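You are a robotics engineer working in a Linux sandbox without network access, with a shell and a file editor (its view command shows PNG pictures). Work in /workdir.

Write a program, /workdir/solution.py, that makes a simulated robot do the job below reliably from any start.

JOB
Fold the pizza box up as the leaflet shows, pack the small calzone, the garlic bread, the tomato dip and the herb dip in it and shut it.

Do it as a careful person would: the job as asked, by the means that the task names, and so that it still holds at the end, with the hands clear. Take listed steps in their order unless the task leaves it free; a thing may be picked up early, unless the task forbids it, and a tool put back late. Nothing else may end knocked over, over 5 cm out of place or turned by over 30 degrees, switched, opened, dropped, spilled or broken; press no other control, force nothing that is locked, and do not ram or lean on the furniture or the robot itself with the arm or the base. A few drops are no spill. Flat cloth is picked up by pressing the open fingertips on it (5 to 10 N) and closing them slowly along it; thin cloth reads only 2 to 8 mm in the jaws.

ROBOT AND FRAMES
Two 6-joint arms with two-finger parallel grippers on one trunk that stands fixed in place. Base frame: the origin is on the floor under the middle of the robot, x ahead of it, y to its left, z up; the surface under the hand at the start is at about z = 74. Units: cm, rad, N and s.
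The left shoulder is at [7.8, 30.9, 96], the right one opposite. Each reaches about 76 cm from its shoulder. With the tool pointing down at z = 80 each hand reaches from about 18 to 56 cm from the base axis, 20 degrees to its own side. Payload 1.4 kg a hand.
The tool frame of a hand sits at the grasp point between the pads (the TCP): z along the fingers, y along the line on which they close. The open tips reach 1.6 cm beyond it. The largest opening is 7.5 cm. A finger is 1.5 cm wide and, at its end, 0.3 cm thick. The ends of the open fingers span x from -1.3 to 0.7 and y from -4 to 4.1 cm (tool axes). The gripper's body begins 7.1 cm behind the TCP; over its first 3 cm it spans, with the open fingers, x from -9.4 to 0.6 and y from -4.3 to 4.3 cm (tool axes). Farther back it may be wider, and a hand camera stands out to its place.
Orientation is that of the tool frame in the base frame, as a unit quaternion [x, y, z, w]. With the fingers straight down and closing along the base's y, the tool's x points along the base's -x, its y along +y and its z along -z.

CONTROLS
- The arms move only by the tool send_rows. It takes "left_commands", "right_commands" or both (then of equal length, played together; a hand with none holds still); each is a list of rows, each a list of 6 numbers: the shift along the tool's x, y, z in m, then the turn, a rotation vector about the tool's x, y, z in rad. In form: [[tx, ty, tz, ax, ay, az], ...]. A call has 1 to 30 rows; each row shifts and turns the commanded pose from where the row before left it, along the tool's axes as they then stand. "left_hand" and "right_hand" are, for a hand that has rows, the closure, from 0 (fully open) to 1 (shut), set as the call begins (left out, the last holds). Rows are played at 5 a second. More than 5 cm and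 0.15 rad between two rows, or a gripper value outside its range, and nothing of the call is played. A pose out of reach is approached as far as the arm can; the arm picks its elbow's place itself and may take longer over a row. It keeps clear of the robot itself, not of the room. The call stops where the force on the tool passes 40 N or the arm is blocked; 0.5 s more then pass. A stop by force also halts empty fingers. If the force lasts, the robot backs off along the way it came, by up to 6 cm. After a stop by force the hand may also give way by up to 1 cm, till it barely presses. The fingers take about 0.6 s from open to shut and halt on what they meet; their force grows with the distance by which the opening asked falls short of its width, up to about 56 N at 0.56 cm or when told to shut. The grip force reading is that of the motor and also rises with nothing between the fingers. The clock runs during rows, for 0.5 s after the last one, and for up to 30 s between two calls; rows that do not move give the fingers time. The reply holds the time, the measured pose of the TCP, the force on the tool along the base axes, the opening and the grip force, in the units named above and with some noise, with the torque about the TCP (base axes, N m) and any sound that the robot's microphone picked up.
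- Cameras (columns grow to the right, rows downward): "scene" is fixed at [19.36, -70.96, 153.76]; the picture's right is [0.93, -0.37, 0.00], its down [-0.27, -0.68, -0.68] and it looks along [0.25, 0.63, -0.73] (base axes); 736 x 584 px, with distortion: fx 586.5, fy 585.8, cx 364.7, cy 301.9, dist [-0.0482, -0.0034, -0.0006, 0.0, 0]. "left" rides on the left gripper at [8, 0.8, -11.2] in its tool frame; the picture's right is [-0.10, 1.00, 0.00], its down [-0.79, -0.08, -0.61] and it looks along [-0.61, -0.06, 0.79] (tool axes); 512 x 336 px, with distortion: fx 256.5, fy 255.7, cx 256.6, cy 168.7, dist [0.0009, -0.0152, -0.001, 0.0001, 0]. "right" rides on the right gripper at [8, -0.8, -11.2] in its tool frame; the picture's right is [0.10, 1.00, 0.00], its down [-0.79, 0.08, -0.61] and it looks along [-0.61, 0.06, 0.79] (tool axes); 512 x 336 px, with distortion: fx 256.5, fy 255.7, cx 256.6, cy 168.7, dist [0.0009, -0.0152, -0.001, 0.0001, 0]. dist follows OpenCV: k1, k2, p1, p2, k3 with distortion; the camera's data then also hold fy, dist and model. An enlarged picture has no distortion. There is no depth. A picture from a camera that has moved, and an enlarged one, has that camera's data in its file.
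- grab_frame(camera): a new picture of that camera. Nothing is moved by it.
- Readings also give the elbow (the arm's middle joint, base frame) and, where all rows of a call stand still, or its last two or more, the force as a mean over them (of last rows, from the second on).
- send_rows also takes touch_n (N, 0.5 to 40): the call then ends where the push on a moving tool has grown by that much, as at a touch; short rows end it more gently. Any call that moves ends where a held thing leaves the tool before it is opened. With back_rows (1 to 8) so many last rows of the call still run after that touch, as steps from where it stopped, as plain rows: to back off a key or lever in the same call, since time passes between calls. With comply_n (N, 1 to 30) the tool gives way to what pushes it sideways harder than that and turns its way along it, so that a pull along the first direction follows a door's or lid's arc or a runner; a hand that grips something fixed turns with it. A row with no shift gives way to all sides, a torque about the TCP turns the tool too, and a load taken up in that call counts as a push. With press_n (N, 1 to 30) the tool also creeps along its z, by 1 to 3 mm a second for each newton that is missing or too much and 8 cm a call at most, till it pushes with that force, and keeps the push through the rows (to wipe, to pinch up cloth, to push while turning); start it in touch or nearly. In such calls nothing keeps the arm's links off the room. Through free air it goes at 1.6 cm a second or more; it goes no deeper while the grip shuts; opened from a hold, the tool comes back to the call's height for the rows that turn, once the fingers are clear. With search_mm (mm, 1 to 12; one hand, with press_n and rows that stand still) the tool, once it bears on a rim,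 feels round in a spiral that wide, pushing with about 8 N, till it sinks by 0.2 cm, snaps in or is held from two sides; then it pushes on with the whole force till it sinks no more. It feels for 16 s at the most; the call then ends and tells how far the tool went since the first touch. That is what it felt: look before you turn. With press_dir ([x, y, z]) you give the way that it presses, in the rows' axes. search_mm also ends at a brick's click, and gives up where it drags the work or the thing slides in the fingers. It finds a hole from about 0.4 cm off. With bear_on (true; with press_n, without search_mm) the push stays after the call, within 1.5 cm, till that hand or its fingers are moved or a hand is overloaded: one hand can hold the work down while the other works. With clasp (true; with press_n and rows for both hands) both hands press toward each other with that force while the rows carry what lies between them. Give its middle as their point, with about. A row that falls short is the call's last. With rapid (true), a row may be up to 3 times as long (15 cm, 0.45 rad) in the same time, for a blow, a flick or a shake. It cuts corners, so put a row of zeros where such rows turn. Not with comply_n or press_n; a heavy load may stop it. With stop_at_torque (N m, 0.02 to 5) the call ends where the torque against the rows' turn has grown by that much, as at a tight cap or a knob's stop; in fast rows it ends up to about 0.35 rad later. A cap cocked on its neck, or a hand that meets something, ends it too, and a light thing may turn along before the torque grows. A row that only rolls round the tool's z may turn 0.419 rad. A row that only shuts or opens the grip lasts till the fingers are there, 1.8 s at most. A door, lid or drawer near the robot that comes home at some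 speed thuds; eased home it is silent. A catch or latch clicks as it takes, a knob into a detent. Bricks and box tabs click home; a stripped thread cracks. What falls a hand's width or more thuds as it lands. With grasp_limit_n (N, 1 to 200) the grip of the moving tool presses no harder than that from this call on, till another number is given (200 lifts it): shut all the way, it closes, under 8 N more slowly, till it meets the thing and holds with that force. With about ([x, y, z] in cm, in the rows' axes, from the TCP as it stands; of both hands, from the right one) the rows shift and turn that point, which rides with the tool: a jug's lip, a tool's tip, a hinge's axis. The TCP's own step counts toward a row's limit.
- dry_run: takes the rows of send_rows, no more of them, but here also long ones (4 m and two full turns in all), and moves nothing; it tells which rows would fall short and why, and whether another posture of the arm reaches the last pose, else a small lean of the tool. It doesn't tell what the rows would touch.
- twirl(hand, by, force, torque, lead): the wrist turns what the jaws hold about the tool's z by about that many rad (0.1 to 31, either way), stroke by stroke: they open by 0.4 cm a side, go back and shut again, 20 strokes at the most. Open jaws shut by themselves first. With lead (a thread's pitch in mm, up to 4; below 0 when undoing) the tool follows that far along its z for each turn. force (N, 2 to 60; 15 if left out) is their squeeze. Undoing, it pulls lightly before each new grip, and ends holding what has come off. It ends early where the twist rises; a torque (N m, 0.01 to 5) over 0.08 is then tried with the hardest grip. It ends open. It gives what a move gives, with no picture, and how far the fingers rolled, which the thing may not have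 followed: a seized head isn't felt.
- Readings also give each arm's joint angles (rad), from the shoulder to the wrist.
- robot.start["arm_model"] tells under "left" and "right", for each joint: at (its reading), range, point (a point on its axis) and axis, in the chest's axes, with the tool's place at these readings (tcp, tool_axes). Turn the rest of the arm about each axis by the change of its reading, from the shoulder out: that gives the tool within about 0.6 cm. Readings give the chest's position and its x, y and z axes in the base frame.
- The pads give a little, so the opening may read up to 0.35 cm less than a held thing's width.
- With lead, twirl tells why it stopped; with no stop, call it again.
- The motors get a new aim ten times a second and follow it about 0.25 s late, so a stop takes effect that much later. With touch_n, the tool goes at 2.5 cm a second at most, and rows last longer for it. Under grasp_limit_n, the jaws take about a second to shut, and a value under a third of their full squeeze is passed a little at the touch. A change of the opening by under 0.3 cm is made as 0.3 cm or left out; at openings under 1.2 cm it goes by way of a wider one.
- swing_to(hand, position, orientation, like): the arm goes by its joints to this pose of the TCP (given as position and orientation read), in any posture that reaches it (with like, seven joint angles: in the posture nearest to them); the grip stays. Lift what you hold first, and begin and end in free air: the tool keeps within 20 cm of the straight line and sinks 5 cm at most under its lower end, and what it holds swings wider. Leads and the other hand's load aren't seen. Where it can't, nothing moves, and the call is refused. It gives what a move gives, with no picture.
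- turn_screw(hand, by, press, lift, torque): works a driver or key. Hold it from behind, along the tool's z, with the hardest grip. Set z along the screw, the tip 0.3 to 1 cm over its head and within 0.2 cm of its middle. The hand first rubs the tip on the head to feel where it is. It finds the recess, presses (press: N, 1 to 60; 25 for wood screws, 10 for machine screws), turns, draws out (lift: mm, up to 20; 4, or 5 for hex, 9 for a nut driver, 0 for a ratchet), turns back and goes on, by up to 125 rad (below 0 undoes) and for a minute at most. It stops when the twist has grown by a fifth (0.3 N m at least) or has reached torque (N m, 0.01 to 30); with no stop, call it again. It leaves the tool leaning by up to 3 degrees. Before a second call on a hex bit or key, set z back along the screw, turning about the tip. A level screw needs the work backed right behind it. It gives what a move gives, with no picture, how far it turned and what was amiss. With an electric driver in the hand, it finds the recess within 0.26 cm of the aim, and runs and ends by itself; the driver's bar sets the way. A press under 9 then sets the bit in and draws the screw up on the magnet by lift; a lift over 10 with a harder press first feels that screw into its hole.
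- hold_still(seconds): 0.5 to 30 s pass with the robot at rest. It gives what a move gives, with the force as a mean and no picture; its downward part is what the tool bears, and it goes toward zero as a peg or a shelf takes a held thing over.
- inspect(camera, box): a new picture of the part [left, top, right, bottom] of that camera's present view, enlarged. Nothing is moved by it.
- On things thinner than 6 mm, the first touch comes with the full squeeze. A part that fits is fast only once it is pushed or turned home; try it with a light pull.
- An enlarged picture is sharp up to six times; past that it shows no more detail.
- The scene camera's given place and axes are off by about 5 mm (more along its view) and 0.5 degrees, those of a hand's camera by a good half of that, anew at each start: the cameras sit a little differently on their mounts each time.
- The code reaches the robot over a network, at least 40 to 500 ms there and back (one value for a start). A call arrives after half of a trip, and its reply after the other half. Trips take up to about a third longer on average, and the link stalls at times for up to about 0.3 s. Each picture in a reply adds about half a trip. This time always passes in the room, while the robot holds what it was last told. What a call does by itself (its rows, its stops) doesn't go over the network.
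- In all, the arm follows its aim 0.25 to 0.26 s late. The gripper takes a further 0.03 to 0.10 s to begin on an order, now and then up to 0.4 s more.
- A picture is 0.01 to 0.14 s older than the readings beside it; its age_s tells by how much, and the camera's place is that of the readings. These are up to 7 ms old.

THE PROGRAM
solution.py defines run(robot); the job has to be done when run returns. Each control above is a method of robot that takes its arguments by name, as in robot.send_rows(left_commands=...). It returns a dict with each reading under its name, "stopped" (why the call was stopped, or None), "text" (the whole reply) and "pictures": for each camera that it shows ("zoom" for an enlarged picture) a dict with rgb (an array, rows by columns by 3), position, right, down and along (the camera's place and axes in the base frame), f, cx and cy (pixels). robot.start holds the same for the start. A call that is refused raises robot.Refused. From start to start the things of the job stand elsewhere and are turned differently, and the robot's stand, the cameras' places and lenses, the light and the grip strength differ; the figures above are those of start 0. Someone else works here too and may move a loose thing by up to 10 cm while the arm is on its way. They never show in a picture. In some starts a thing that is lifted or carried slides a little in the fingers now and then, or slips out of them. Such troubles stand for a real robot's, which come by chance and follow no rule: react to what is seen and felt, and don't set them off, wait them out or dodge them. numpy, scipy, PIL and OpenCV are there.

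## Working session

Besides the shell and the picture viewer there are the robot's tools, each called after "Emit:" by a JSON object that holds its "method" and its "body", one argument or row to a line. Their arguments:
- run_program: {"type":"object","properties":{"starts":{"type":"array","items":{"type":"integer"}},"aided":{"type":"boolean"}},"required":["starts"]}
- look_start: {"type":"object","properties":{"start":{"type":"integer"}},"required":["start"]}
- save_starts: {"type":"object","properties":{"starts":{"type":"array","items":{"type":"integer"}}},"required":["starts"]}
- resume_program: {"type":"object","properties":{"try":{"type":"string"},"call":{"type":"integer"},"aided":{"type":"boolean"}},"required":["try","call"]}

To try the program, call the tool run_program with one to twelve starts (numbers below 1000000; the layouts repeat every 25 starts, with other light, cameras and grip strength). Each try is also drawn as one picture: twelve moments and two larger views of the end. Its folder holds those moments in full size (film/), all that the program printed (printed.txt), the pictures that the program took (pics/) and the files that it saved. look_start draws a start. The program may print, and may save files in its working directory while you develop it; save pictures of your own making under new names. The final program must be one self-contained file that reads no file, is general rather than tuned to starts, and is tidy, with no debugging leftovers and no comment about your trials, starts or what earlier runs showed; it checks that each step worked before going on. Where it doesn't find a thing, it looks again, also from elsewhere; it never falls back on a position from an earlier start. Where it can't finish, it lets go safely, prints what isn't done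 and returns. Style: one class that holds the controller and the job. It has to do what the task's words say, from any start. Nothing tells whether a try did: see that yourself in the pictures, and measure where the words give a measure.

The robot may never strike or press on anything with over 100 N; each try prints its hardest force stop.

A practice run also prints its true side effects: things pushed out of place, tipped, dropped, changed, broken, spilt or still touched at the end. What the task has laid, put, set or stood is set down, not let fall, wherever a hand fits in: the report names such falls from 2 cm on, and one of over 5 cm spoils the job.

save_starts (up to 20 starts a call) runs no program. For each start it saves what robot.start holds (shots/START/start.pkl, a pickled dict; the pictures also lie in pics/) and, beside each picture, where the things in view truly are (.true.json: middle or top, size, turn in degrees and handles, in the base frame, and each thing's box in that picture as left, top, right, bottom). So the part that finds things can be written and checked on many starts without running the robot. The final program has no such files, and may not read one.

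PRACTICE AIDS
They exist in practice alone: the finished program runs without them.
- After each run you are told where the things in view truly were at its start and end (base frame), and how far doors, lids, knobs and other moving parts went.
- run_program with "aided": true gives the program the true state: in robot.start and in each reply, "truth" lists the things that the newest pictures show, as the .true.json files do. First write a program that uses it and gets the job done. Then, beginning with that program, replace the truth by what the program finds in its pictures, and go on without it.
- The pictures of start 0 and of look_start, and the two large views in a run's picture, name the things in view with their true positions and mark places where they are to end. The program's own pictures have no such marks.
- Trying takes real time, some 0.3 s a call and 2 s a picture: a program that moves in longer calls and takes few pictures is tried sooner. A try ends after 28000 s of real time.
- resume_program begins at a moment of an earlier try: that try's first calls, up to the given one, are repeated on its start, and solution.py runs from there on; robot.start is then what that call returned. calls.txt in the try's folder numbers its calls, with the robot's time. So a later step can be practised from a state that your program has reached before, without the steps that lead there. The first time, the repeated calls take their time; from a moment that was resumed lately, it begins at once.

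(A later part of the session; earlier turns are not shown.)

Emit:
{"method": "run_program", "body": {
  "starts": [87,102,84,96,69,93,95,97],
  "aided": true
}}

```text
start 87: the program ran to its end; ended at 2216 s after 1821 calls; force stops 3, the hardest at 103 N; side effects: none; picture: runs/075_start87/film.png
truly, at the start (base frame, cm): pizza box middle [47.7, -13.2, 74.1], turned 14.0 degrees; small calzone middle [42.3, 38.5, 76.5], turned 30.0 degrees; pizza box inside top [47.7, -13.0, 74.3], turned 14.0 degrees; garlic bread middle [53.8, 45.0, 76.2], turned 31.0 degrees; tomato dip middle [43.4, -47.7, 75.5], turned 139.0 degrees; herb dip middle [75.4, -34.4, 75.5], turned -166.0 degrees; pizza box left side middle [36.0, -16.1, 74.1], turned to 0.0 degrees (shut 90.0, open 0.0); pizza box left front ear middle [39.0, -28.5, 74.1], turned to -0.0 degrees (shut 90.0, open 0.0); pizza box left back ear middle [33.0, -3.9, 74.1], turned to 0.0 degrees (shut 90.0, open 0.0); pizza box front wall middle [50.8, -25.4, 74.1], turned to -0.0 degrees (shut 90.0, open 0.0); pizza box wall top middle [51.4, -28.1, 74.1], turned to -0.0 degrees (shut 90.0, open 0.0); serving board middle [47.6, 41.4, 74.5], turned -59.0 degrees; pizza box inner wall middle [52.1, -30.8, 74.1], turned to 0.0 degrees (shut 90.0, open 0.0); pizza box back wall middle [44.7, -0.9, 74.1], turned to -0.0 degrees (shut 90.0, open 0.0); pizza box lid flap middle [39.0, 22.1, 74.1], turned to 0.0 degrees (shut 90.0, open 0.0); pizza box right side middle [59.5, -10.3, 74.1], turned to 0.0 degrees (shut 90.0, open 0.0)
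truly, at the end (base frame, cm): pizza box middle [40.4, -15.4, 74.1], turned 8.0 degrees; pizza box left front ear middle [35.2, -26.1, 76.6], turned to 89.6 degrees (shut 90.0, open 0.0); pizza box wall top middle [41.9, -25.1, 79.1], turned to 76.1 degrees (shut 90.0, open 0.0); pizza box front wall middle [41.9, -25.5, 76.6], turned to 89.6 degrees (shut 90.0, open 0.0); pizza box inner wall middle [41.8, -24.8, 76.8], turned to 102.8 degrees (shut 90.0, open 0.0); pizza box left side middle [30.9, -16.8, 76.6], turned to 89.6 degrees (shut 90.0, open 0.0); pizza box left lid wing middle [31.2, -16.3, 76.8], turned to 88.5 degrees (shut 90.0, open 0.0); pizza box lid middle [40.3, -14.7, 78.7], turned to 94.4 degrees (shut 90.0, open 0.0); serving board middle [48.5, 41.4, 74.5], turned -58.0 degrees; pizza box left back ear middle [32.2, -6.7, 76.6], turned to 90.0 degrees (shut 90.0, open 0.0); pizza box right side middle [50.0, -14.0, 76.6], turned to 89.6 degrees (shut 90.0, open 0.0); pizza box back wall middle [38.9, -5.2, 76.6], turned to 87.6 degrees (shut 90.0, open 0.0)
truly, parts that move: pizza box left side turns from 90 (shut) to 0 (open) degrees: 0 at the start, 0 to 143.5 on the way, 89.6 at the end; pizza box left front ear turns from 90 (shut) to 0 (open) degrees: -0 at the start, -31.4 to 139.2 on the way, 89.6 at the end; pizza box left back ear turns from 90 (shut) to 0 (open) degrees: 0 at the start, -17.4 to 152.3 on the way, 90 at the end; pizza box front wall turns from 90 (shut) to 0 (open) degrees: -0 at the start, -0 to 92.9 on the way, 89.6 at the end; pizza box wall top turns from 90 (shut) to 0 (open) degrees: -0 at the start, -2.1 to 98.3 on the way, 76.1 at the end; pizza box inner wall turns from 90 (shut) to 0 (open) degrees: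 0 at the start, -1.4 to 139.4 on the way, 102.8 at the end; pizza box back wall turns from 90 (shut) to 0 (open) degrees: -0 at the start, -2.7 to 90.6 on the way, 87.6 at the end; pizza box lid flap turns from 90 (shut) to 0 (open) degrees: 0 at the start, -17.6 to 117.2 on the way, 85.4 at the end
Could not roll the front wall: the tabs do not go into their slots.
Could not roll the front wall: a move was stopped.

start 102: the program ran to its end; ended at 1144 s after 1042 calls; force stops 7, the hardest at 104 N; side effects: none; picture: runs/075_start102/film.png
truly, at the start (base frame, cm): pizza box middle [39.2, -12.5, 74.1], turned 24.0 degrees; small calzone middle [61.1, 38.0, 76.5], turned -173.0 degrees; pizza box inside top [39.1, -12.3, 74.3], turned 24.0 degrees; garlic bread middle [48.0, 36.5, 76.2], turned -173.0 degrees; tomato dip middle [27.4, -36.7, 75.5], turned -141.0 degrees; herb dip middle [37.8, -50.0, 75.5], turned -25.0 degrees; pizza box lid middle [29.0, 10.1, 74.1], turned to 0.0 degrees (shut 90.0, open 0.0); pizza box left lid wing middle [18.7, 5.8, 74.1], turned to 0.0 degrees (shut 90.0, open 0.0); pizza box back wall middle [34.0, -1.0, 74.1], turned to -0.0 degrees (shut 90.0, open 0.0); pizza box left back ear middle [23.0, -6.0, 74.1], turned to 0.0 degrees (shut 90.0, open 0.0); pizza box lid flap middle [24.2, 20.7, 74.1], turned to 0.0 degrees (shut 90.0, open 0.0); pizza box right lid wing middle [39.0, 14.9, 74.1], turned to 0.0 degrees (shut 90.0, open 0.0); pizza box left front ear middle [33.4, -29.1, 74.1], turned to -0.0 degrees (shut 90.0, open 0.0); pizza box right back ear middle [45.0, 3.9, 74.1], turned to 0.0 degrees (shut 90.0, open 0.0); pizza box left side middle [28.1, -17.5, 74.1], turned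 to 0.0 degrees (shut 90.0, open 0.0); pizza box front wall middle [44.3, -24.0, 74.1], turned to -0.0 degrees (shut 90.0, open 0.0)
truly, at the end (base frame, cm): pizza box middle [34.8, -3.0, 74.2], turned 10.0 degrees; small calzone middle [61.1, 38.0, 76.5], turned -173.0 degrees; pizza box inside top [34.8, -2.8, 74.3], turned 10.0 degrees; garlic bread middle [48.0, 36.6, 76.2], turned -173.0 degrees; tomato dip middle [22.2, -50.3, 75.5], turned 159.0 degrees; herb dip middle [37.8, -50.0, 75.5], turned -25.0 degrees; pizza box lid flap middle [28.4, 32.9, 74.2], turned to 0.0 degrees (shut 90.0, open 0.0); pizza box lid middle [30.5, 21.4, 74.1], turned to 0.0 degrees (shut 90.0, open 0.0); pizza box wall top middle [37.2, -16.0, 78.4], turned to 10.4 degrees (shut 90.0, open 0.0); pizza box inner wall middle [36.9, -14.3, 80.1], turned to 80.1 degrees (shut 90.0, open 0.0); pizza box left lid wing middle [19.5, 19.8, 74.2], turned to 0.5 degrees (shut 90.0, open 0.0); pizza box left front ear middle [29.8, -14.1, 76.8], turned to 84.4 degrees (shut 90.0, open 0.0); pizza box right lid wing middle [41.4, 23.7, 74.2], turned to 1.2 degrees (shut 90.0, open 0.0); pizza box front wall middle [36.9, -14.4, 76.1], turned to 52.8 degrees (shut 90.0, open 0.0); pizza box right front ear middle [43.3, -11.6, 76.7], turned to 85.6 degrees (shut 90.0, open 0.0); serving board middle [55.1, 37.5, 74.5], turned 97.0 degrees
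truly, parts that move: pizza box lid turns from 90 (shut) to 0 (open) degrees: 0 at the start, -0.1 to 0.2 on the way, 0 at the end; pizza box left lid wing turns from 90 (shut) to 0 (open) degrees: 0 at the start, 0 to 0.5 on the way, 0.5 at the end; pizza box back wall turns from 90 (shut) to 0 (open) degrees: -0 at the start, -2.1 to 13.5 on the way, 6.4 at the end; pizza box left back ear turns from 90 (shut) to 0 (open) degrees: 0 at the start, -17.8 to 114.1 on the way, 63.5 at the end; pizza box lid flap turns from 90 (shut) to 0 (open) degrees: 0 at the start, 0 to 0 on the way, 0 at the end; pizza box right lid wing turns from 90 (shut) to 0 (open) degrees: 0 at the start, 0 to 1.4 on the way, 1.2 at the end; pizza box left front ear turns from 90 (shut) to 0 (open) degrees: -0 at the start, -31.3 to 142.9 on the way, 84.4 at the end; pizza box right back ear turns from 90 (shut) to 0 (open) degrees: 0 at the start, -23.5 to 110.4 on the way, 62.1 at the end
Could not roll the front wall: a move was stopped.
Could not roll the front wall: a move was stopped.
Could not roll the front wall: a move was stopped.

start 84: the program ran to its end; ended at 1833 s after 1465 calls; force stops 0; side effects: none; picture: runs/075_start84/film.png
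truly, at the start (base frame, cm): pizza box middle [44.6, -3.1, 74.1], turned 24.0 degrees; small calzone middle [64.8, 44.2, 76.5], turned -100.0 degrees; pizza box inside top [44.5, -3.0, 74.3], turned 24.0 degrees; garlic bread middle [62.5, 31.2, 76.2], turned -100.0 degrees; tomato dip middle [58.7, -36.8, 75.5], turned 29.0 degrees; herb dip middle [43.4, -39.8, 75.5], turned -109.0 degrees; pizza box left front ear middle [38.8, -19.7, 74.1], turned to -0.0 degrees (shut 90.0, open 0.0); pizza box left side middle [33.5, -8.1, 74.1], turned to 0.0 degrees (shut 90.0, open 0.0); pizza box front wall middle [49.8, -14.6, 74.1], turned to -0.0 degrees (shut 90.0, open 0.0); pizza box wall top middle [50.9, -17.2, 74.1], turned to -0.0 degrees (shut 90.0, open 0.0); pizza box inner wall middle [52.1, -19.7, 74.1], turned to 0.0 degrees (shut 90.0, open 0.0); pizza box lid flap middle [29.6, 30.0, 74.1], turned to 0.0 degrees (shut 90.0, open 0.0); pizza box left back ear middle [28.4, 3.3, 74.1], turned to 0.0 degrees (shut 90.0, open 0.0); pizza box right front ear middle [60.9, -9.7, 74.1], turned to -0.0 degrees (shut 90.0, open 0.0); pizza box back wall middle [39.4, 8.4, 74.1], turned to -0.0 degrees (shut 90.0, open 0.0); pizza box right side middle [55.6, 1.9, 74.1], turned to 0.0 degrees (shut 90.0, open 0.0)
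truly, at the end (base frame, cm): pizza box middle [39.8, -10.2, 74.1], turned 7.0 degrees; pizza box left front ear middle [34.3, -20.8, 76.6], turned to 89.6 degrees (shut 90.0, open 0.0); pizza box wall top middle [41.0, -19.9, 79.1], turned to 88.9 degrees (shut 90.0, open 0.0); pizza box front wall middle [41.1, -20.3, 76.6], turned to 89.4 degrees (shut 90.0, open 0.0); pizza box inner wall middle [41.0, -19.6, 76.7], turned to 90.2 degrees (shut 90.0, open 0.0); pizza box lid flap middle [40.9, -19.1, 76.4], turned to 85.4 degrees (shut 90.0, open 0.0); pizza box left side middle [30.2, -11.4, 76.6], turned to 89.6 degrees (shut 90.0, open 0.0); pizza box left lid wing middle [30.6, -10.9, 76.8], turned to 87.9 degrees (shut 90.0, open 0.0); pizza box lid middle [39.7, -9.5, 78.7], turned to 94.4 degrees (shut 90.0, open 0.0); pizza box right side middle [49.4, -9.0, 76.6], turned to 89.6 degrees (shut 90.0, open 0.0); serving board middle [60.8, 37.7, 74.5], turned 169.0 degrees; pizza box left back ear middle [31.7, -1.3, 76.6], turned to 89.4 degrees (shut 90.0, open 0.0); pizza box back wall middle [38.5, 0.0, 76.6], turned to 87.6 degrees (shut 90.0, open 0.0)
truly, parts that move: pizza box left front ear turns from 90 (shut) to 0 (open) degrees: -0 at the start, -32.9 to 137.3 on the way, 89.6 at the end; pizza box left side turns from 90 (shut) to 0 (open) degrees: 0 at the start, 0 to 142.8 on the way, 89.6 at the end; pizza box front wall turns from 90 (shut) to 0 (open) degrees: -0 at the start, -0 to 93.6 on the way, 89.4 at the end; pizza box wall top turns from 90 (shut) to 0 (open) degrees: -0 at the start, -1.8 to 98.4 on the way, 88.9 at the end; pizza box inner wall turns from 90 (shut) to 0 (open) degrees: 0 at the start, -1.4 to 107.9 on the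 way, 90.2 at the end; pizza box lid flap turns from 90 (shut) to 0 (open) degrees: 0 at the start, -20.7 to 109.8 on the way, 85.4 at the end; pizza box left back ear turns from 90 (shut) to 0 (open) degrees: 0 at the start, -14.7 to 148.9 on the way, 89.4 at the end; pizza box right front ear turns from 90 (shut) to 0 (open) degrees: -0 at the start, -29.9 to 139.7 on the way, 89.6 at the end

start 96: the program ran to its end; ended at 1990 s after 1759 calls; force stops 3, the hardest at 102 N; side effects: pz calzone broken; picture: runs/075_start96/film.png
truly, at the start (base frame, cm): pizza box middle [39.2, 6.5, 74.1], turned 5.0 degrees; small calzone middle [74.6, 44.2, 76.5], turned -169.0 degrees; pizza box inside top [39.2, 6.6, 74.3], turned 5.0 degrees; garlic bread middle [61.6, 41.9, 76.2], turned -169.0 degrees; tomato dip middle [32.3, -22.7, 75.5], turned -67.0 degrees; herb dip middle [45.4, -30.6, 75.5], turned 39.0 degrees; pizza box left front ear middle [28.3, -7.3, 74.1], turned to -0.0 degrees (shut 90.0, open 0.0); pizza box lid flap middle [36.0, 42.7, 74.1], turned to 0.0 degrees (shut 90.0, open 0.0); pizza box left side middle [27.2, 5.4, 74.1], turned to 0.0 degrees (shut 90.0, open 0.0); pizza box front wall middle [40.4, -6.1, 74.1], turned to -0.0 degrees (shut 90.0, open 0.0); pizza box wall top middle [40.6, -8.9, 74.1], turned to -0.0 degrees (shut 90.0, open 0.0); pizza box inner wall middle [40.9, -11.6, 74.1], turned to 0.0 degrees (shut 90.0, open 0.0); pizza box left lid wing middle [25.9, 30.4, 74.1], turned to 0.0 degrees (shut 90.0, open 0.0); pizza box left back ear middle [26.1, 17.9, 74.1], turned to 0.0 degrees (shut 90.0, open 0.0); pizza box lid middle [37.1, 31.1, 74.1], turned to 0.0 degrees (shut 90.0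, open 0.0); pizza box right front ear middle [52.4, -5.2, 74.1], turned to -0.0 degrees (shut 90.0, open 0.0)
truly, at the end (base frame, cm): pizza box middle [40.6, -10.7, 74.1], turned 6.0 degrees; pizza box left front ear middle [34.9, -21.1, 76.6], turned to 89.6 degrees (shut 90.0, open 0.0); pizza box wall top middle [41.6, -20.5, 79.1], turned to 83.3 degrees (shut 90.0, open 0.0); pizza box front wall middle [41.6, -20.8, 76.6], turned to 89.5 degrees (shut 90.0, open 0.0); pizza box inner wall middle [41.5, -20.1, 76.7], turned to 95.8 degrees (shut 90.0, open 0.0); pizza box left side middle [31.0, -11.6, 76.6], turned to 89.6 degrees (shut 90.0, open 0.0); pizza box left lid wing middle [31.4, -11.1, 76.8], turned to 88.5 degrees (shut 90.0, open 0.0); pizza box lid middle [40.6, -10.0, 78.7], turned to 94.4 degrees (shut 90.0, open 0.0); pizza box right side middle [50.3, -9.8, 76.6], turned to 89.6 degrees (shut 90.0, open 0.0); pizza box back wall middle [39.6, -0.5, 76.6], turned to 87.5 degrees (shut 90.0, open 0.0); serving board middle [65.6, 42.4, 74.5], turned 101.0 degrees
truly, parts that move: pizza box left front ear turns from 90 (shut) to 0 (open) degrees: -0 at the start, -33 to 142 on the way, 89.6 at the end; pizza box lid flap turns from 90 (shut) to 0 (open) degrees: 0 at the start, -20.9 to 112.6 on the way, 85.3 at the end; pizza box left side turns from 90 (shut) to 0 (open) degrees: 0 at the start, 0 to 143.2 on the way, 89.6 at the end; pizza box front wall turns from 90 (shut) to 0 (open) degrees: -0 at the start, -0 to 93.8 on the way, 89.5 at the end; pizza box wall top turns from 90 (shut) to 0 (open) degrees: -0 at the start, -1.4 to 98.3 on the way, 83.3 at the end; pizza box inner wall turns from 90 (shut) to 0 (open) degrees: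 0 at the start, -1.5 to 118.2 on the way, 95.8 at the end; pizza box left lid wing turns from 90 (shut) to 0 (open) degrees: 0 at the start, -0.5 to 148.5 on the way, 88.5 at the end; pizza box left back ear turns from 90 (shut) to 0 (open) degrees: 0 at the start, -16.4 to 147.7 on the way, 89.5 at the end

start 69: the program ran to its end; ended at 1558 s after 1249 calls; force stops 6, the hardest at 88 N; side effects: none; picture: runs/075_start69/film.png
truly, at the start (base frame, cm): pizza box middle [50.5, -18.0, 74.1], turned 6.0 degrees; small calzone middle [55.3, 47.6, 76.5], turned -83.0 degrees; pizza box inside top [50.4, -17.9, 74.3], turned 6.0 degrees; garlic bread middle [56.8, 34.4, 76.2], turned -83.0 degrees; tomato dip middle [41.4, -53.7, 75.5], turned -66.0 degrees; herb dip middle [51.1, -47.0, 75.5], turned -86.0 degrees; pizza box left side middle [38.4, -19.2, 74.1], turned to 0.0 degrees (shut 90.0, open 0.0); pizza box left front ear middle [39.6, -31.9, 74.1], turned to -0.0 degrees (shut 90.0, open 0.0); pizza box left back ear middle [37.2, -6.7, 74.1], turned to 0.0 degrees (shut 90.0, open 0.0); serving board middle [55.9, 41.6, 74.5], turned -173.0 degrees; pizza box front wall middle [51.7, -30.6, 74.1], turned to -0.0 degrees (shut 90.0, open 0.0); pizza box wall top middle [51.9, -33.4, 74.1], turned to -0.0 degrees (shut 90.0, open 0.0); pizza box lid flap middle [47.0, 18.2, 74.1], turned to 0.0 degrees (shut 90.0, open 0.0); pizza box inner wall middle [52.2, -36.1, 74.1], turned to 0.0 degrees (shut 90.0, open 0.0); pizza box back wall middle [49.2, -5.5, 74.1], turned to -0.0 degrees (shut 90.0, open 0.0); pizza box left lid wing middle [37.0, 5.8, 74.1], turned to 0.0 degrees (shut 90.0, open 0.0)
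truly, at the end (base frame, cm): pizza box middle [37.0, -0.8, 74.1], turned -4.0 degrees; small calzone middle [55.6, 47.5, 76.5], turned -81.0 degrees; pizza box inside top [37.0, -0.7, 74.3], turned -4.0 degrees; garlic bread middle [57.4, 34.5, 76.2], turned -81.0 degrees; tomato dip middle [41.4, -53.7, 75.5], turned -66.0 degrees; herb dip middle [51.1, -47.0, 75.5], turned -86.0 degrees; pizza box lid flap middle [39.3, 35.5, 74.2], turned to 0.1 degrees (shut 90.0, open 0.0); pizza box left lid wing middle [27.5, 24.9, 74.2], turned to 0.2 degrees (shut 90.0, open 0.0); pizza box lid middle [38.6, 23.8, 74.2], turned to -0.9 degrees (shut 90.0, open 0.0); pizza box wall top middle [36.1, -14.0, 78.4], turned to 15.8 degrees (shut 90.0, open 0.0); pizza box inner wall middle [36.2, -12.1, 79.9], turned to 80.3 degrees (shut 90.0, open 0.0); pizza box left back ear middle [30.3, 10.7, 76.8], turned to 62.0 degrees (shut 90.0, open 0.0); pizza box front wall middle [36.2, -12.4, 76.1], turned to 53.3 degrees (shut 90.0, open 0.0); pizza box right lid wing middle [49.7, 23.4, 74.2], turned to 1.0 degrees (shut 90.0, open 0.0); pizza box left front ear middle [29.4, -10.5, 76.8], turned to 83.8 degrees (shut 90.0, open 0.0); pizza box back wall middle [37.8, 11.8, 74.2], turned to 0.7 degrees (shut 90.0, open 0.0)
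truly, parts that move: pizza box left side turns from 90 (shut) to 0 (open) degrees: 0 at the start, 0 to 142.3 on the way, 85.1 at the end; pizza box left front ear turns from 90 (shut) to 0 (open) degrees: -0 at the start, -30.3 to 137.1 on the way, 83.8 at the end; pizza box left back ear turns from 90 (shut) to 0 (open) degrees: 0 at the start, -13.5 to 109.1 on the way, 62 at the end; pizza box front wall turns from 90 (shut) to 0 (open) degrees: -0 at the start, -0 to 93.4 on the way, 53.3 at the end; pizza box wall top turns from 90 (shut) to 0 (open) degrees: -0 at the start, -1.8 to 98.3 on the way, 15.8 at the end; pizza box lid flap turns from 90 (shut) to 0 (open) degrees: 0 at the start, 0 to 0.1 on the way, 0.1 at the end; pizza box inner wall turns from 90 (shut) to 0 (open) degrees: 0 at the start, -1.5 to 135.8 on the way, 80.3 at the end; pizza box back wall turns from 90 (shut) to 0 (open) degrees: -0 at the start, -2.4 to 14.6 on the way, 0.7 at the end
Could not roll the front wall: a move was stopped.
Could not roll the front wall: a move was stopped.
Could not roll the front wall: a move was stopped.

start 93: the program ran to its end; ended at 1599 s after 1280 calls; force stops 2, the hardest at 40 N; side effects: none; picture: runs/075_start93/film.png
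truly, at the start (base frame, cm): pizza box middle [37.8, -19.1, 74.1], turned -7.0 degrees; small calzone middle [34.1, 45.1, 76.5], turned -73.0 degrees; pizza box inside top [37.8, -18.9, 74.3], turned -7.0 degrees; garlic bread middle [37.9, 32.5, 76.2], turned -73.0 degrees; tomato dip middle [29.8, -48.2, 75.5], turned 164.0 degrees; herb dip middle [53.4, -49.8, 75.5], turned -127.0 degrees; pizza box left lid wing middle [29.9, 7.2, 74.1], turned to 0.0 degrees (shut 90.0, open 0.0); pizza box left back ear middle [27.4, -5.1, 74.1], turned to 0.0 degrees (shut 90.0, open 0.0); pizza box left front ear middle [24.2, -30.2, 74.1], turned to -0.0 degrees (shut 90.0, open 0.0); pizza box front wall middle [36.2, -31.6, 74.1], turned to -0.0 degrees (shut 90.0, open 0.0); pizza box left side middle [25.8, -17.6, 74.1], turned to 0.0 degrees (shut 90.0, open 0.0); pizza box wall top middle [35.8, -34.4, 74.1], turned to -0.0 degrees (shut 90.0, open 0.0); pizza box lid middle [40.9, 5.4, 74.1], turned to 0.0 degrees (shut 90.0, open 0.0); pizza box inner wall middle [35.5, -37.1, 74.1], turned to 0.0 degrees (shut 90.0, open 0.0); pizza box back wall middle [39.4, -6.6, 74.1], turned to -0.0 degrees (shut 90.0, open 0.0); pizza box lid flap middle [42.4, 17.0, 74.1], turned to 0.0 degrees (shut 90.0, open 0.0)
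truly, at the end (base frame, cm): pizza box middle [31.2, -30.1, 74.2], turned 24.0 degrees; small calzone middle [34.1, 45.1, 76.5], turned -73.0 degrees; pizza box inside top [31.1, -30.0, 74.3], turned 24.0 degrees; garlic bread middle [37.9, 32.5, 76.2], turned -73.0 degrees; tomato dip middle [29.8, -48.2, 75.5], turned 164.0 degrees; herb dip middle [53.4, -49.8, 75.5], turned -127.0 degrees; pizza box inner wall middle [35.5, -39.7, 79.2], turned to 63.3 degrees (shut 90.0, open 0.0); pizza box wall top middle [36.5, -41.9, 78.4], turned to 53.4 degrees (shut 90.0, open 0.0); pizza box left front ear middle [29.1, -42.1, 76.7], turned to 85.4 degrees (shut 90.0, open 0.0); pizza box left side middle [22.3, -34.1, 76.6], turned to 87.2 degrees (shut 90.0, open 0.0); pizza box front wall middle [35.9, -40.7, 76.1], turned to 53.6 degrees (shut 90.0, open 0.0); serving board middle [35.8, 39.3, 74.5], turned -163.0 degrees; pizza box right front ear middle [41.5, -36.5, 76.7], turned to 85.4 degrees (shut 90.0, open 0.0); pizza box right side middle [40.1, -26.1, 76.6], turned to 87.2 degrees (shut 90.0, open 0.0); pizza box left back ear middle [19.9, -23.0, 76.7], turned to 61.7 degrees (shut 90.0, open 0.0); pizza box right back ear middle [33.3, -17.1, 76.7], turned to 64.5 degrees (shut 90.0, open 0.0)
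truly, parts that move: pizza box left lid wing turns from 90 (shut) to 0 (open) degrees: 0 at the start, 0 to 0.4 on the way, 0.3 at the end; pizza box left back ear turns from 90 (shut) to 0 (open) degrees: 0 at the start, -16.9 to 109.5 on the way, 61.7 at the end; pizza box left front ear turns from 90 (shut) to 0 (open) degrees: -0 at the start, -30.2 to 140.8 on the way, 85.4 at the end; pizza box front wall turns from 90 (shut) to 0 (open) degrees: -0 at the start, -0 to 92.8 on the way, 53.6 at the end; pizza box left side turns from 90 (shut) to 0 (open) degrees: 0 at the start, 0 to 143.4 on the way, 87.2 at the end; pizza box wall top turns from 90 (shut) to 0 (open) degrees: -0 at the start, -1.6 to 98.4 on the way, 53.4 at the end; pizza box lid turns from 90 (shut) to 0 (open) degrees: 0 at the start, -0.3 to 0 on the way, -0 at the end; pizza box inner wall turns from 90 (shut) to 0 (open) degrees: 0 at the start, -1.5 to 111 on the way, 63.3 at the end
Could not roll the front wall: a move was stopped.
Could not roll the front wall: a move was stopped.
Could not roll the front wall: the left hand cannot hold the box down.

start 95: the program ran to its end; ended at 1632 s after 1384 calls; force stops 1, the hardest at 50 N; side effects: none; picture: runs/075_start95/film.png
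truly, at the start (base frame, cm): pizza box middle [48.6, -20.6, 74.1], turned 8.0 degrees; small calzone middle [39.4, 33.0, 76.5], turned 18.0 degrees; pizza box inside top [48.6, -20.4, 74.3], turned 8.0 degrees; garlic bread middle [52.0, 36.9, 76.2], turned 18.0 degrees; tomato dip middle [37.7, -55.9, 75.5], turned -65.0 degrees; herb dip middle [31.4, -40.0, 75.5], turned 156.0 degrees; pizza box left side middle [36.6, -22.3, 74.1], turned to 0.0 degrees (shut 90.0, open 0.0); pizza box left front ear middle [38.4, -34.9, 74.1], turned to -0.0 degrees (shut 90.0, open 0.0); serving board middle [45.1, 34.7, 74.5], turned -72.0 degrees; pizza box front wall middle [50.3, -33.1, 74.1], turned to -0.0 degrees (shut 90.0, open 0.0); pizza box wall top middle [50.7, -35.9, 74.1], turned to -0.0 degrees (shut 90.0, open 0.0); pizza box left back ear middle [34.9, -9.8, 74.1], turned to 0.0 degrees (shut 90.0, open 0.0); pizza box inner wall middle [51.1, -38.6, 74.1], turned to 0.0 degrees (shut 90.0, open 0.0); pizza box back wall middle [46.9, -8.1, 74.1], turned to -0.0 degrees (shut 90.0, open 0.0); pizza box right side middle [60.6, -18.9, 74.1], turned to 0.0 degrees (shut 90.0, open 0.0); pizza box right front ear middle [62.3, -31.6, 74.1], turned to -0.0 degrees (shut 90.0, open 0.0)
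truly, at the end (base frame, cm): pizza box middle [38.5, -13.4, 74.1], turned -6.0 degrees; small calzone middle [35.3, -10.1, 75.8], turned -97.0 degrees; pizza box inside top [38.5, -13.2, 74.3], turned -6.0 degrees; garlic bread middle [43.0, -10.5, 75.5], turned -96.0 degrees; tomato dip middle [33.2, -17.6, 75.8], turned 3.0 degrees; herb dip middle [43.1, -18.6, 75.8], turned -94.0 degrees; pizza box inner wall middle [37.1, -26.1, 78.1], turned to 65.8 degrees (shut 90.0, open 0.0); pizza box wall top middle [36.8, -28.0, 76.4], turned to 56.5 degrees (shut 90.0, open 0.0); pizza box left front ear middle [30.4, -22.7, 76.9], turned to 83.9 degrees (shut 90.0, open 0.0); pizza box front wall middle [37.1, -25.7, 75.1], turned to 23.2 degrees (shut 90.0, open 0.0); pizza box lid flap middle [42.3, 20.3, 82.6], turned to 56.9 degrees (shut 90.0, open 0.0); pizza box right front ear middle [44.2, -24.2, 76.8], turned to 83.9 degrees (shut 90.0, open 0.0); serving board middle [47.5, 35.3, 74.5], turned -67.0 degrees; pizza box left lid wing middle [32.0, 11.4, 79.5], turned to 88.6 degrees (shut 90.0, open 0.0); pizza box left side middle [28.7, -12.3, 76.6], turned to 84.2 degrees (shut 90.0, open 0.0); pizza box lid middle [41.2, 10.7, 77.6], turned to 13.8 degrees (shut 90.0, open 0.0)
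truly, parts that move: pizza box left side turns from 90 (shut) to 0 (open) degrees: 0 at the start, 0 to 142.8 on the way, 84.2 at the end; pizza box left front ear turns from 90 (shut) to 0 (open) degrees: -0 at the start, -31 to 146.8 on the way, 83.9 at the end; pizza box front wall turns from 90 (shut) to 0 (open) degrees: -0 at the start, -0 to 93.3 on the way, 23.2 at the end; pizza box wall top turns from 90 (shut) to 0 (open) degrees: -0 at the start, -1.7 to 98.3 on the way, 56.5 at the end; pizza box left back ear turns from 90 (shut) to 0 (open) degrees: 0 at the start, -14.6 to 149.2 on the way, 88.5 at the end; pizza box inner wall turns from 90 (shut) to 0 (open) degrees: 0 at the start, -1.4 to 110.9 on the way, 65.8 at the end; pizza box back wall turns from 90 (shut) to 0 (open) degrees: -0 at the start, -3.8 to 22.8 on the way, 4.6 at the end; pizza box right side turns from 90 (shut) to 0 (open) degrees: 0 at the start, 0 to 145.8 on the way, 85.9 at the end
Could not shut the box: a move was stopped.
Could not shut the box: the fingers have missed the card.
Could not shut the box: the fingers have missed the card.

start 97: the program ran to its end; ended at 1480 s after 1192 calls; force stops 1, the hardest at 76 N; side effects: none; picture: runs/075_start97/film.png
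truly, at the start (base frame, cm): pizza box middle [48.7, 4.5, 74.1], turned 142.0 degrees; small calzone middle [54.7, 37.1, 76.5], turned 62.0 degrees; pizza box inside top [48.6, 4.4, 74.3], turned 142.0 degrees; garlic bread middle [60.9, 48.7, 76.2], turned 62.0 degrees; tomato dip middle [46.2, -49.3, 75.5], turned -44.0 degrees; herb dip middle [62.2, -42.2, 75.5], turned 79.0 degrees; pizza box lid middle [33.4, -15.0, 74.1], turned to -0.0 degrees (shut 90.0, open 0.0); pizza box left lid wing middle [42.0, -22.1, 74.1], turned to 0.0 degrees (shut 90.0, open 0.0); pizza box lid flap middle [26.3, -24.1, 74.1], turned to 0.0 degrees (shut 90.0, open 0.0); pizza box back wall middle [40.9, -5.4, 74.1], turned to -0.0 degrees (shut 90.0, open 0.0); pizza box right lid wing middle [24.5, -8.4, 74.1], turned to 0.0 degrees (shut 90.0, open 0.0); pizza box left back ear middle [50.5, -12.8, 74.1], turned to 0.0 degrees (shut 90.0, open 0.0); pizza box right back ear middle [31.4, 2.1, 74.1], turned to 0.0 degrees (shut 90.0, open 0.0); serving board middle [57.6, 42.4, 74.5], turned -28.0 degrees; pizza box left side middle [58.2, -2.9, 74.1], turned to 0.0 degrees (shut 90.0, open 0.0); pizza box right side middle [39.1, 12.0, 74.1], turned to 0.0 degrees (shut 90.0, open 0.0)
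truly, at the end (base frame, cm): pizza box middle [40.5, 10.1, 74.2], turned -178.0 degrees; small calzone middle [54.7, 37.1, 76.5], turned 62.0 degrees; pizza box inside top [40.5, 10.0, 74.3], turned -178.0 degrees; garlic bread middle [60.9, 48.7, 76.2], turned 62.0 degrees; tomato dip middle [46.2, -49.3, 75.5], turned -44.0 degrees; herb dip middle [48.7, -60.8, 75.5], turned 79.0 degrees; pizza box inner wall middle [39.9, 25.3, 77.9], turned to 72.5 degrees (shut 90.0, open 0.0); pizza box right front ear middle [32.9, 20.2, 77.0], turned to 78.5 degrees (shut 90.0, open 0.0); pizza box wall top middle [39.9, 25.4, 75.4], turned to 14.5 degrees (shut 90.0, open 0.0); pizza box lid flap middle [42.0, -26.2, 74.2], turned to 0.0 degrees (shut 90.0, open 0.0); pizza box front wall middle [40.0, 22.7, 74.7], turned to 12.7 degrees (shut 90.0, open 0.0); pizza box right lid wing middle [30.4, -15.3, 74.2], turned to 0.5 degrees (shut 90.0, open 0.0); pizza box left front ear middle [47.3, 20.7, 77.0], turned to 80.4 degrees (shut 90.0, open 0.0); pizza box lid middle [41.5, -14.6, 74.1], turned to 0.0 degrees (shut 90.0, open 0.0); pizza box right side middle [30.5, 9.7, 76.6], turned to 80.5 degrees (shut 90.0, open 0.0); serving board middle [57.6, 42.4, 74.5], turned -28.0 degrees
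truly, parts that move: pizza box lid turns from 90 (shut) to 0 (open) degrees: -0 at the start, -0.7 to 0.3 on the way, 0 at the end; pizza box left lid wing turns from 90 (shut) to 0 (open) degrees: 0 at the start, 0 to 1.4 on the way, 1.2 at the end; pizza box lid flap turns from 90 (shut) to 0 (open) degrees: 0 at the start, 0 to 0 on the way, 0 at the end; pizza box back wall turns from 90 (shut) to 0 (open) degrees: -0 at the start, -4.1 to 5.7 on the way, -0 at the end; pizza box right lid wing turns from 90 (shut) to 0 (open) degrees: 0 at the start, 0 to 0.6 on the way, 0.5 at the end; pizza box left back ear turns from 90 (shut) to 0 (open) degrees: 0 at the start, -26.6 to 149.4 on the way, 89.3 at the end; pizza box right back ear turns from 90 (shut) to 0 (open) degrees: 0 at the start, -16.3 to 147.3 on the way, 87.7 at the end; pizza box left side turns from 90 (shut) to 0 (open) degrees: 0 at the start, 0 to 146.8 on the way, 80.8 at the end
Could not crease the sides: the fingers have missed the card.
Could not roll the front wall: a move was stopped.
Could not roll the front wall: a pose is out of reach.
Could not raise the lid and fold its wings in: the fingers have missed the card.
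Could not raise the lid and fold its wings in: the fingers have missed the card.
Could not raise the lid and fold its wings in: the fingers have missed the card.
```

```bash
cd /workdir; for s in 102 84 96 69; do echo "-- $s"; sed -n '/== fold_back_ears/,/== roll_front/p' runs/075_start$s/log.txt | sed -n '/stroke/,$p' | head -24 | cut -c1-130; done
```

```text
-- 102
 stroke 671 r [-1.5 -9.8 3.7] e [0. -0.2 1.8] F [0 -2 15] w0.80 lfe=90 ls=88 fr=90 to=61 in=118 rfe=90 rs=88
look 682 0.64 [36.1 -4.3 12.1] fr=50(53) to=93(33) in=0(66)
!! 690 stopped in row 6 (right hand): the held thing left the tool; the comma
 stroke 703 r [-1.4 -8.9 1.5] e [0.1 0.8 0.4] F [2 5 0] w3.46 lfe=90 ls=90 fr=88 to=-1 in=136 rfe=90
!! 709 stopped in row 7 (left hand): the force on the tool passed its limit a
FAIL 709 roll_front:2118 back_off:931 follow:904 send:2581 send:836 break_off:853 RuntimeError: a move was stopped
 end ba=11 ls=86 fr=70 to=4 in=110
look 731 0.72 [36. -3.3 12.3] fr=50(53) to=39(11) in=52(80)
hold 4.4
look 746 0.68 [36. -3.2 12.4] to=38(11) in=53(80)
!! 754 stopped in row 6 (right hand): the held thing left the tool; the comma
 stroke 767 r [-1.4 -9.4 1.8] e [0.1 0.4 0.7] F [2 3 3] w4.30 lfe=89 ls=90 fr=78 to=6 in=118 rfe=89
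!! 775 stopped in row 3 (left hand): the force on the tool passed its limit a
look 778 0.76 [36.2 -3.6 12.6] fr=51(53) to=30(11) in=60(80)
hold 4.6
look 793 0.77 [36.2 -3.5 12.7] to=29(11) in=62(80)
!! 801 stopped in row 6 (right hand): the held thing left the tool; the comma
 stroke 814 r [1.6 -9.1 1.9] e [0.1 0.7 0.7] F [2 2 3] w4.03 lfe=89 ls=90 fr=82 to=1 in=126 rfe=89 rs=90
!! 822 stopped in row 2 (left hand): the force on the tool passed its limit a
look 825 0.74 [36.4 -3.9 13.1] fr=52(53) to=28(10) in=61(80)
hold 4.9
look 840 0.76 [36.4 -3.8 13.2] to=27(10) in=63(80)
 stroke 859 r [-0.1 -9.8 1.7] e [-0.1 -0. 0.5] F [3 2 3] w4.44 lfe=88 fr=72 in=106
!! 867 stopped in row 2 (left hand): the force on the tool passed its limit a
-- 84
 stroke 744 r [-1.3 -8.7 4.9] e [0.2 0.9 3. ] F [0 0 18] w0.00 lfe=116 ls=87 fr=91 to=81 in=5 rfe=116 rs=87
look 755 0.74 [37.5 -3.8 8. ] fr=53(53) to=45(45)
!! 765 stopped in row 3 (right hand): the held thing left the tool; the comma
 stroke 772 r [-1.2 -9.5 2.1] e [0.3 0.3 1. ] F [1 -1 5] w1.65 lfe=90 ls=89 fr=89 to=83 in=82 rfe=90
 closed 781 r [-1.4 -9.5 2.2] e [-0.1 -0. -0. ] F [-1 -2 -2] w1.35 to=73 in=98
 closed 790 r [-1.4 -9.7 2.2] e [-0.1 -0.2 -0.1] F [2 1 0] w0.88 in=108
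 leant 797 r [-7.3 -9.8 2.5] e [0.2 -0. 0. ] F [-1 0 2] w1.35 to=78 in=101
!! 799 heard click, click
 rail 800 r [-7.3 -9.8 2.1] e [0.2 0. 0.6] F [-1 0 17] w1.35 to=86 in=94
 seat 4 N 803 r [-7.2 -9.8 2.1] e [0.3 -0. 0.6] F [0 0 18] w1.00
look 816 0.75 [37.6 -3.9 8.1] fr=89(89)
 top 835 r [-0.4 -9.6 4.6] e [-0.4 -0. -0.7] F [0 0 26] w7.50
look 844 0.78 [37.5 -3.9 8. ] fr=89(89)
== roll_front: call 844, 997 s, real 1577
-- 96
 stroke 714 r [-1.3 -8.6 5.1] e [0.2 1.1 3.1] F [-1 0 18] w0.00 lfe=114 ls=88 fr=91 to=81 in=8 rfe=115 rs=88
look 725 0.70 [37.6 -3.8 8.2] fr=52(53) to=45(44)
!! 735 stopped in row 3 (right hand): the held thing left the tool; the comma
 stroke 742 r [-1.5 -9.6 2.1] e [-0. 0.1 0.9] F [0 -1 5] w1.62 lfe=90 fr=90 to=80 in=87 rfe=90
 closed 751 r [-1.6 -9.9 2.3] e [-0.1 -0.3 0.1] F [0 0 0] w0.86 to=72 in=108
 leant 766 r [-7.1 -9.8 2.3] e [0.4 0.1 -0.1] F [5 0 8] w1.35
 rail 769 r [-7.2 -9.9 1.9] e [0.3 -0.1 0.5] F [2 0 20] w1.35
 seat 8 N 772 r [-7.2 -10.1 1.9] e [0.3 -0.3 0.5] F [0 0 21] w1.04
 rail 775 r [-7.4 -10.2 1.5] e [0.1 -0.3 0.1] F [1 0 28] w1.44
 seat 27 N 778 r [-7.4 -10.1 1.5] e [0.1 -0.3 0.1] F [2 1 26] w1.00
 rail 781 r [-7.4 -10.2 1.4] e [0.1 -0.3 -0.1] F [1 0 32] w1.40
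 seat 29 N 784 r [-7.5 -10.1 1.4] e [0. -0.2 -0.1] F [3 1 32] w0.99
look 797 0.61 [37.5 -3.7 8.2] ERR [-0. 0.4 -0. ] fr=50(54) to=117(54) in=-6(61)
!! 805 stopped in row 5 (right hand): the held thing left the tool; the comma
!! 807 stopped in row 2 (right hand): the held thing left the tool; the comma
 stroke 820 r [-1.7 -9.6 1.4] e [-0.2 0.2 0.3] F [3 1 0] w4.29 lfe=88 fr=78 to=7 in=113 rfe=88
!! 828 stopped in row 2 (left hand): the force on the tool passed its limit a
look 831 0.67 [37.7 -4. 8.3] fr=49(53) to=90(21) in=-7(67)
hold 2.5
look 846 0.64 [37.7 -3.5 8.4] ERR [-0. 0.6 0.1] to=88(21) in=-10(67)
!! 854 stopped in row 5 (right hand): the held thing left the tool; the comma
 stroke 867 r [-1.6 -9.8 1.6] e [-0.1 -0. 0.5] F [1 2 2] w4.36 lfe=88 fr=77 to=8 in=112 rfe=88
!! 875 stopped in row 2 (left hand): the force on the tool passed its limit a
look 878 0.73 [37.6 -3.4 8.4] fr=50(53) to=51(20) in=37(67)
-- 69
 stroke 653 r [-1.4 -8.8 5.1] e [0.1 0.8 3.2] F [-1 0 17] w0.00 ls=88 lfe=115 fr=91 to=82 in=5 rs=88 rfe=115
look 664 0.78 [38.8 -4.2 4.2] fr=53(53) to=46(46)
!! 672 stopped in row 4 (right hand): the held thing left the tool; the comma
 stroke 681 r [-1.2 -9.4 1.8] e [0.3 0.4 0.7] F [0 -2 4] w1.51 ls=89 lfe=90 fr=90 to=75 in=94 rfe=90
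 closed 690 r [-1.4 -9.7 1.9] e [-0.2 -0.3 -0.3] F [0 0 -3] w0.86 to=69 in=111
 leant 697 r [-3.4 -9.4 1.7] e [4.1 0.4 -0.8] F [4 0 1] w1.44 to=72 in=100
 rail 700 r [-4.3 -9.5 0.8] e [3.2 0.4 -0.6] F [4 0 15] w1.48
 seat 27 N 703 r [-4.2 -9.5 0.8] e [3.3 0.3 -0.6] F [0 0 20] w1.25 in=105
 rail 706 r [-4.3 -9.5 0.8] e [3.2 0.3 -0.7] F [1 -1 24] w1.44
 seat 23 N 709 r [-4.4 -9.6 0.7] e [3.1 0.2 -0.7] F [2 0 24] w1.10
 rail 712 r [-4.6 -9.7 0.4] e [2.9 0.1 -1.1] F [1 -1 29] w1.39
 seat 27 N 715 r [-4.6 -9.7 0.4] e [2.9 0.1 -1.1] F [2 0 29] w1.08
look 728 0.71 [38.8 -4. 4.2] fr=54(54) to=52(55) in=64(61)
!! 736 stopped in row 6 (right hand): the held thing left the tool; the comma
 stroke 749 r [-1.6 -9. 1.3] e [-0.1 0.8 0.1] F [1 5 0] w3.47 lfe=89 fr=87 to=-1 in=136 rfe=89
!! 755 stopped in row 7 (left hand): the force on the tool passed its limit a
FAIL 755 roll_front:2118 back_off:931 follow:904 send:2581 send:836 break_off:853 RuntimeError: a move was stopped
 end fr=69 to=4 in=110 ba=12
look 777 0.70 [38.7 -3. 4.7] fr=54(53) to=12(16) in=83(80)
hold 6.0
!! 800 stopped in row 6 (right hand): the held thing left the tool; the comma
 stroke 813 r [-0.3 -9.7 1.8] e [-0.3 0.1 0.6] F [0 0 4] w4.51 lfe=88 fr=73 to=11 in=106
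look 824 0.73 [38.4 -2.6 3.1] fr=53(53) to=14(15) in=80(80)
!! 832 stopped in row 6 (right hand): the held thing left the tool; the comma
```

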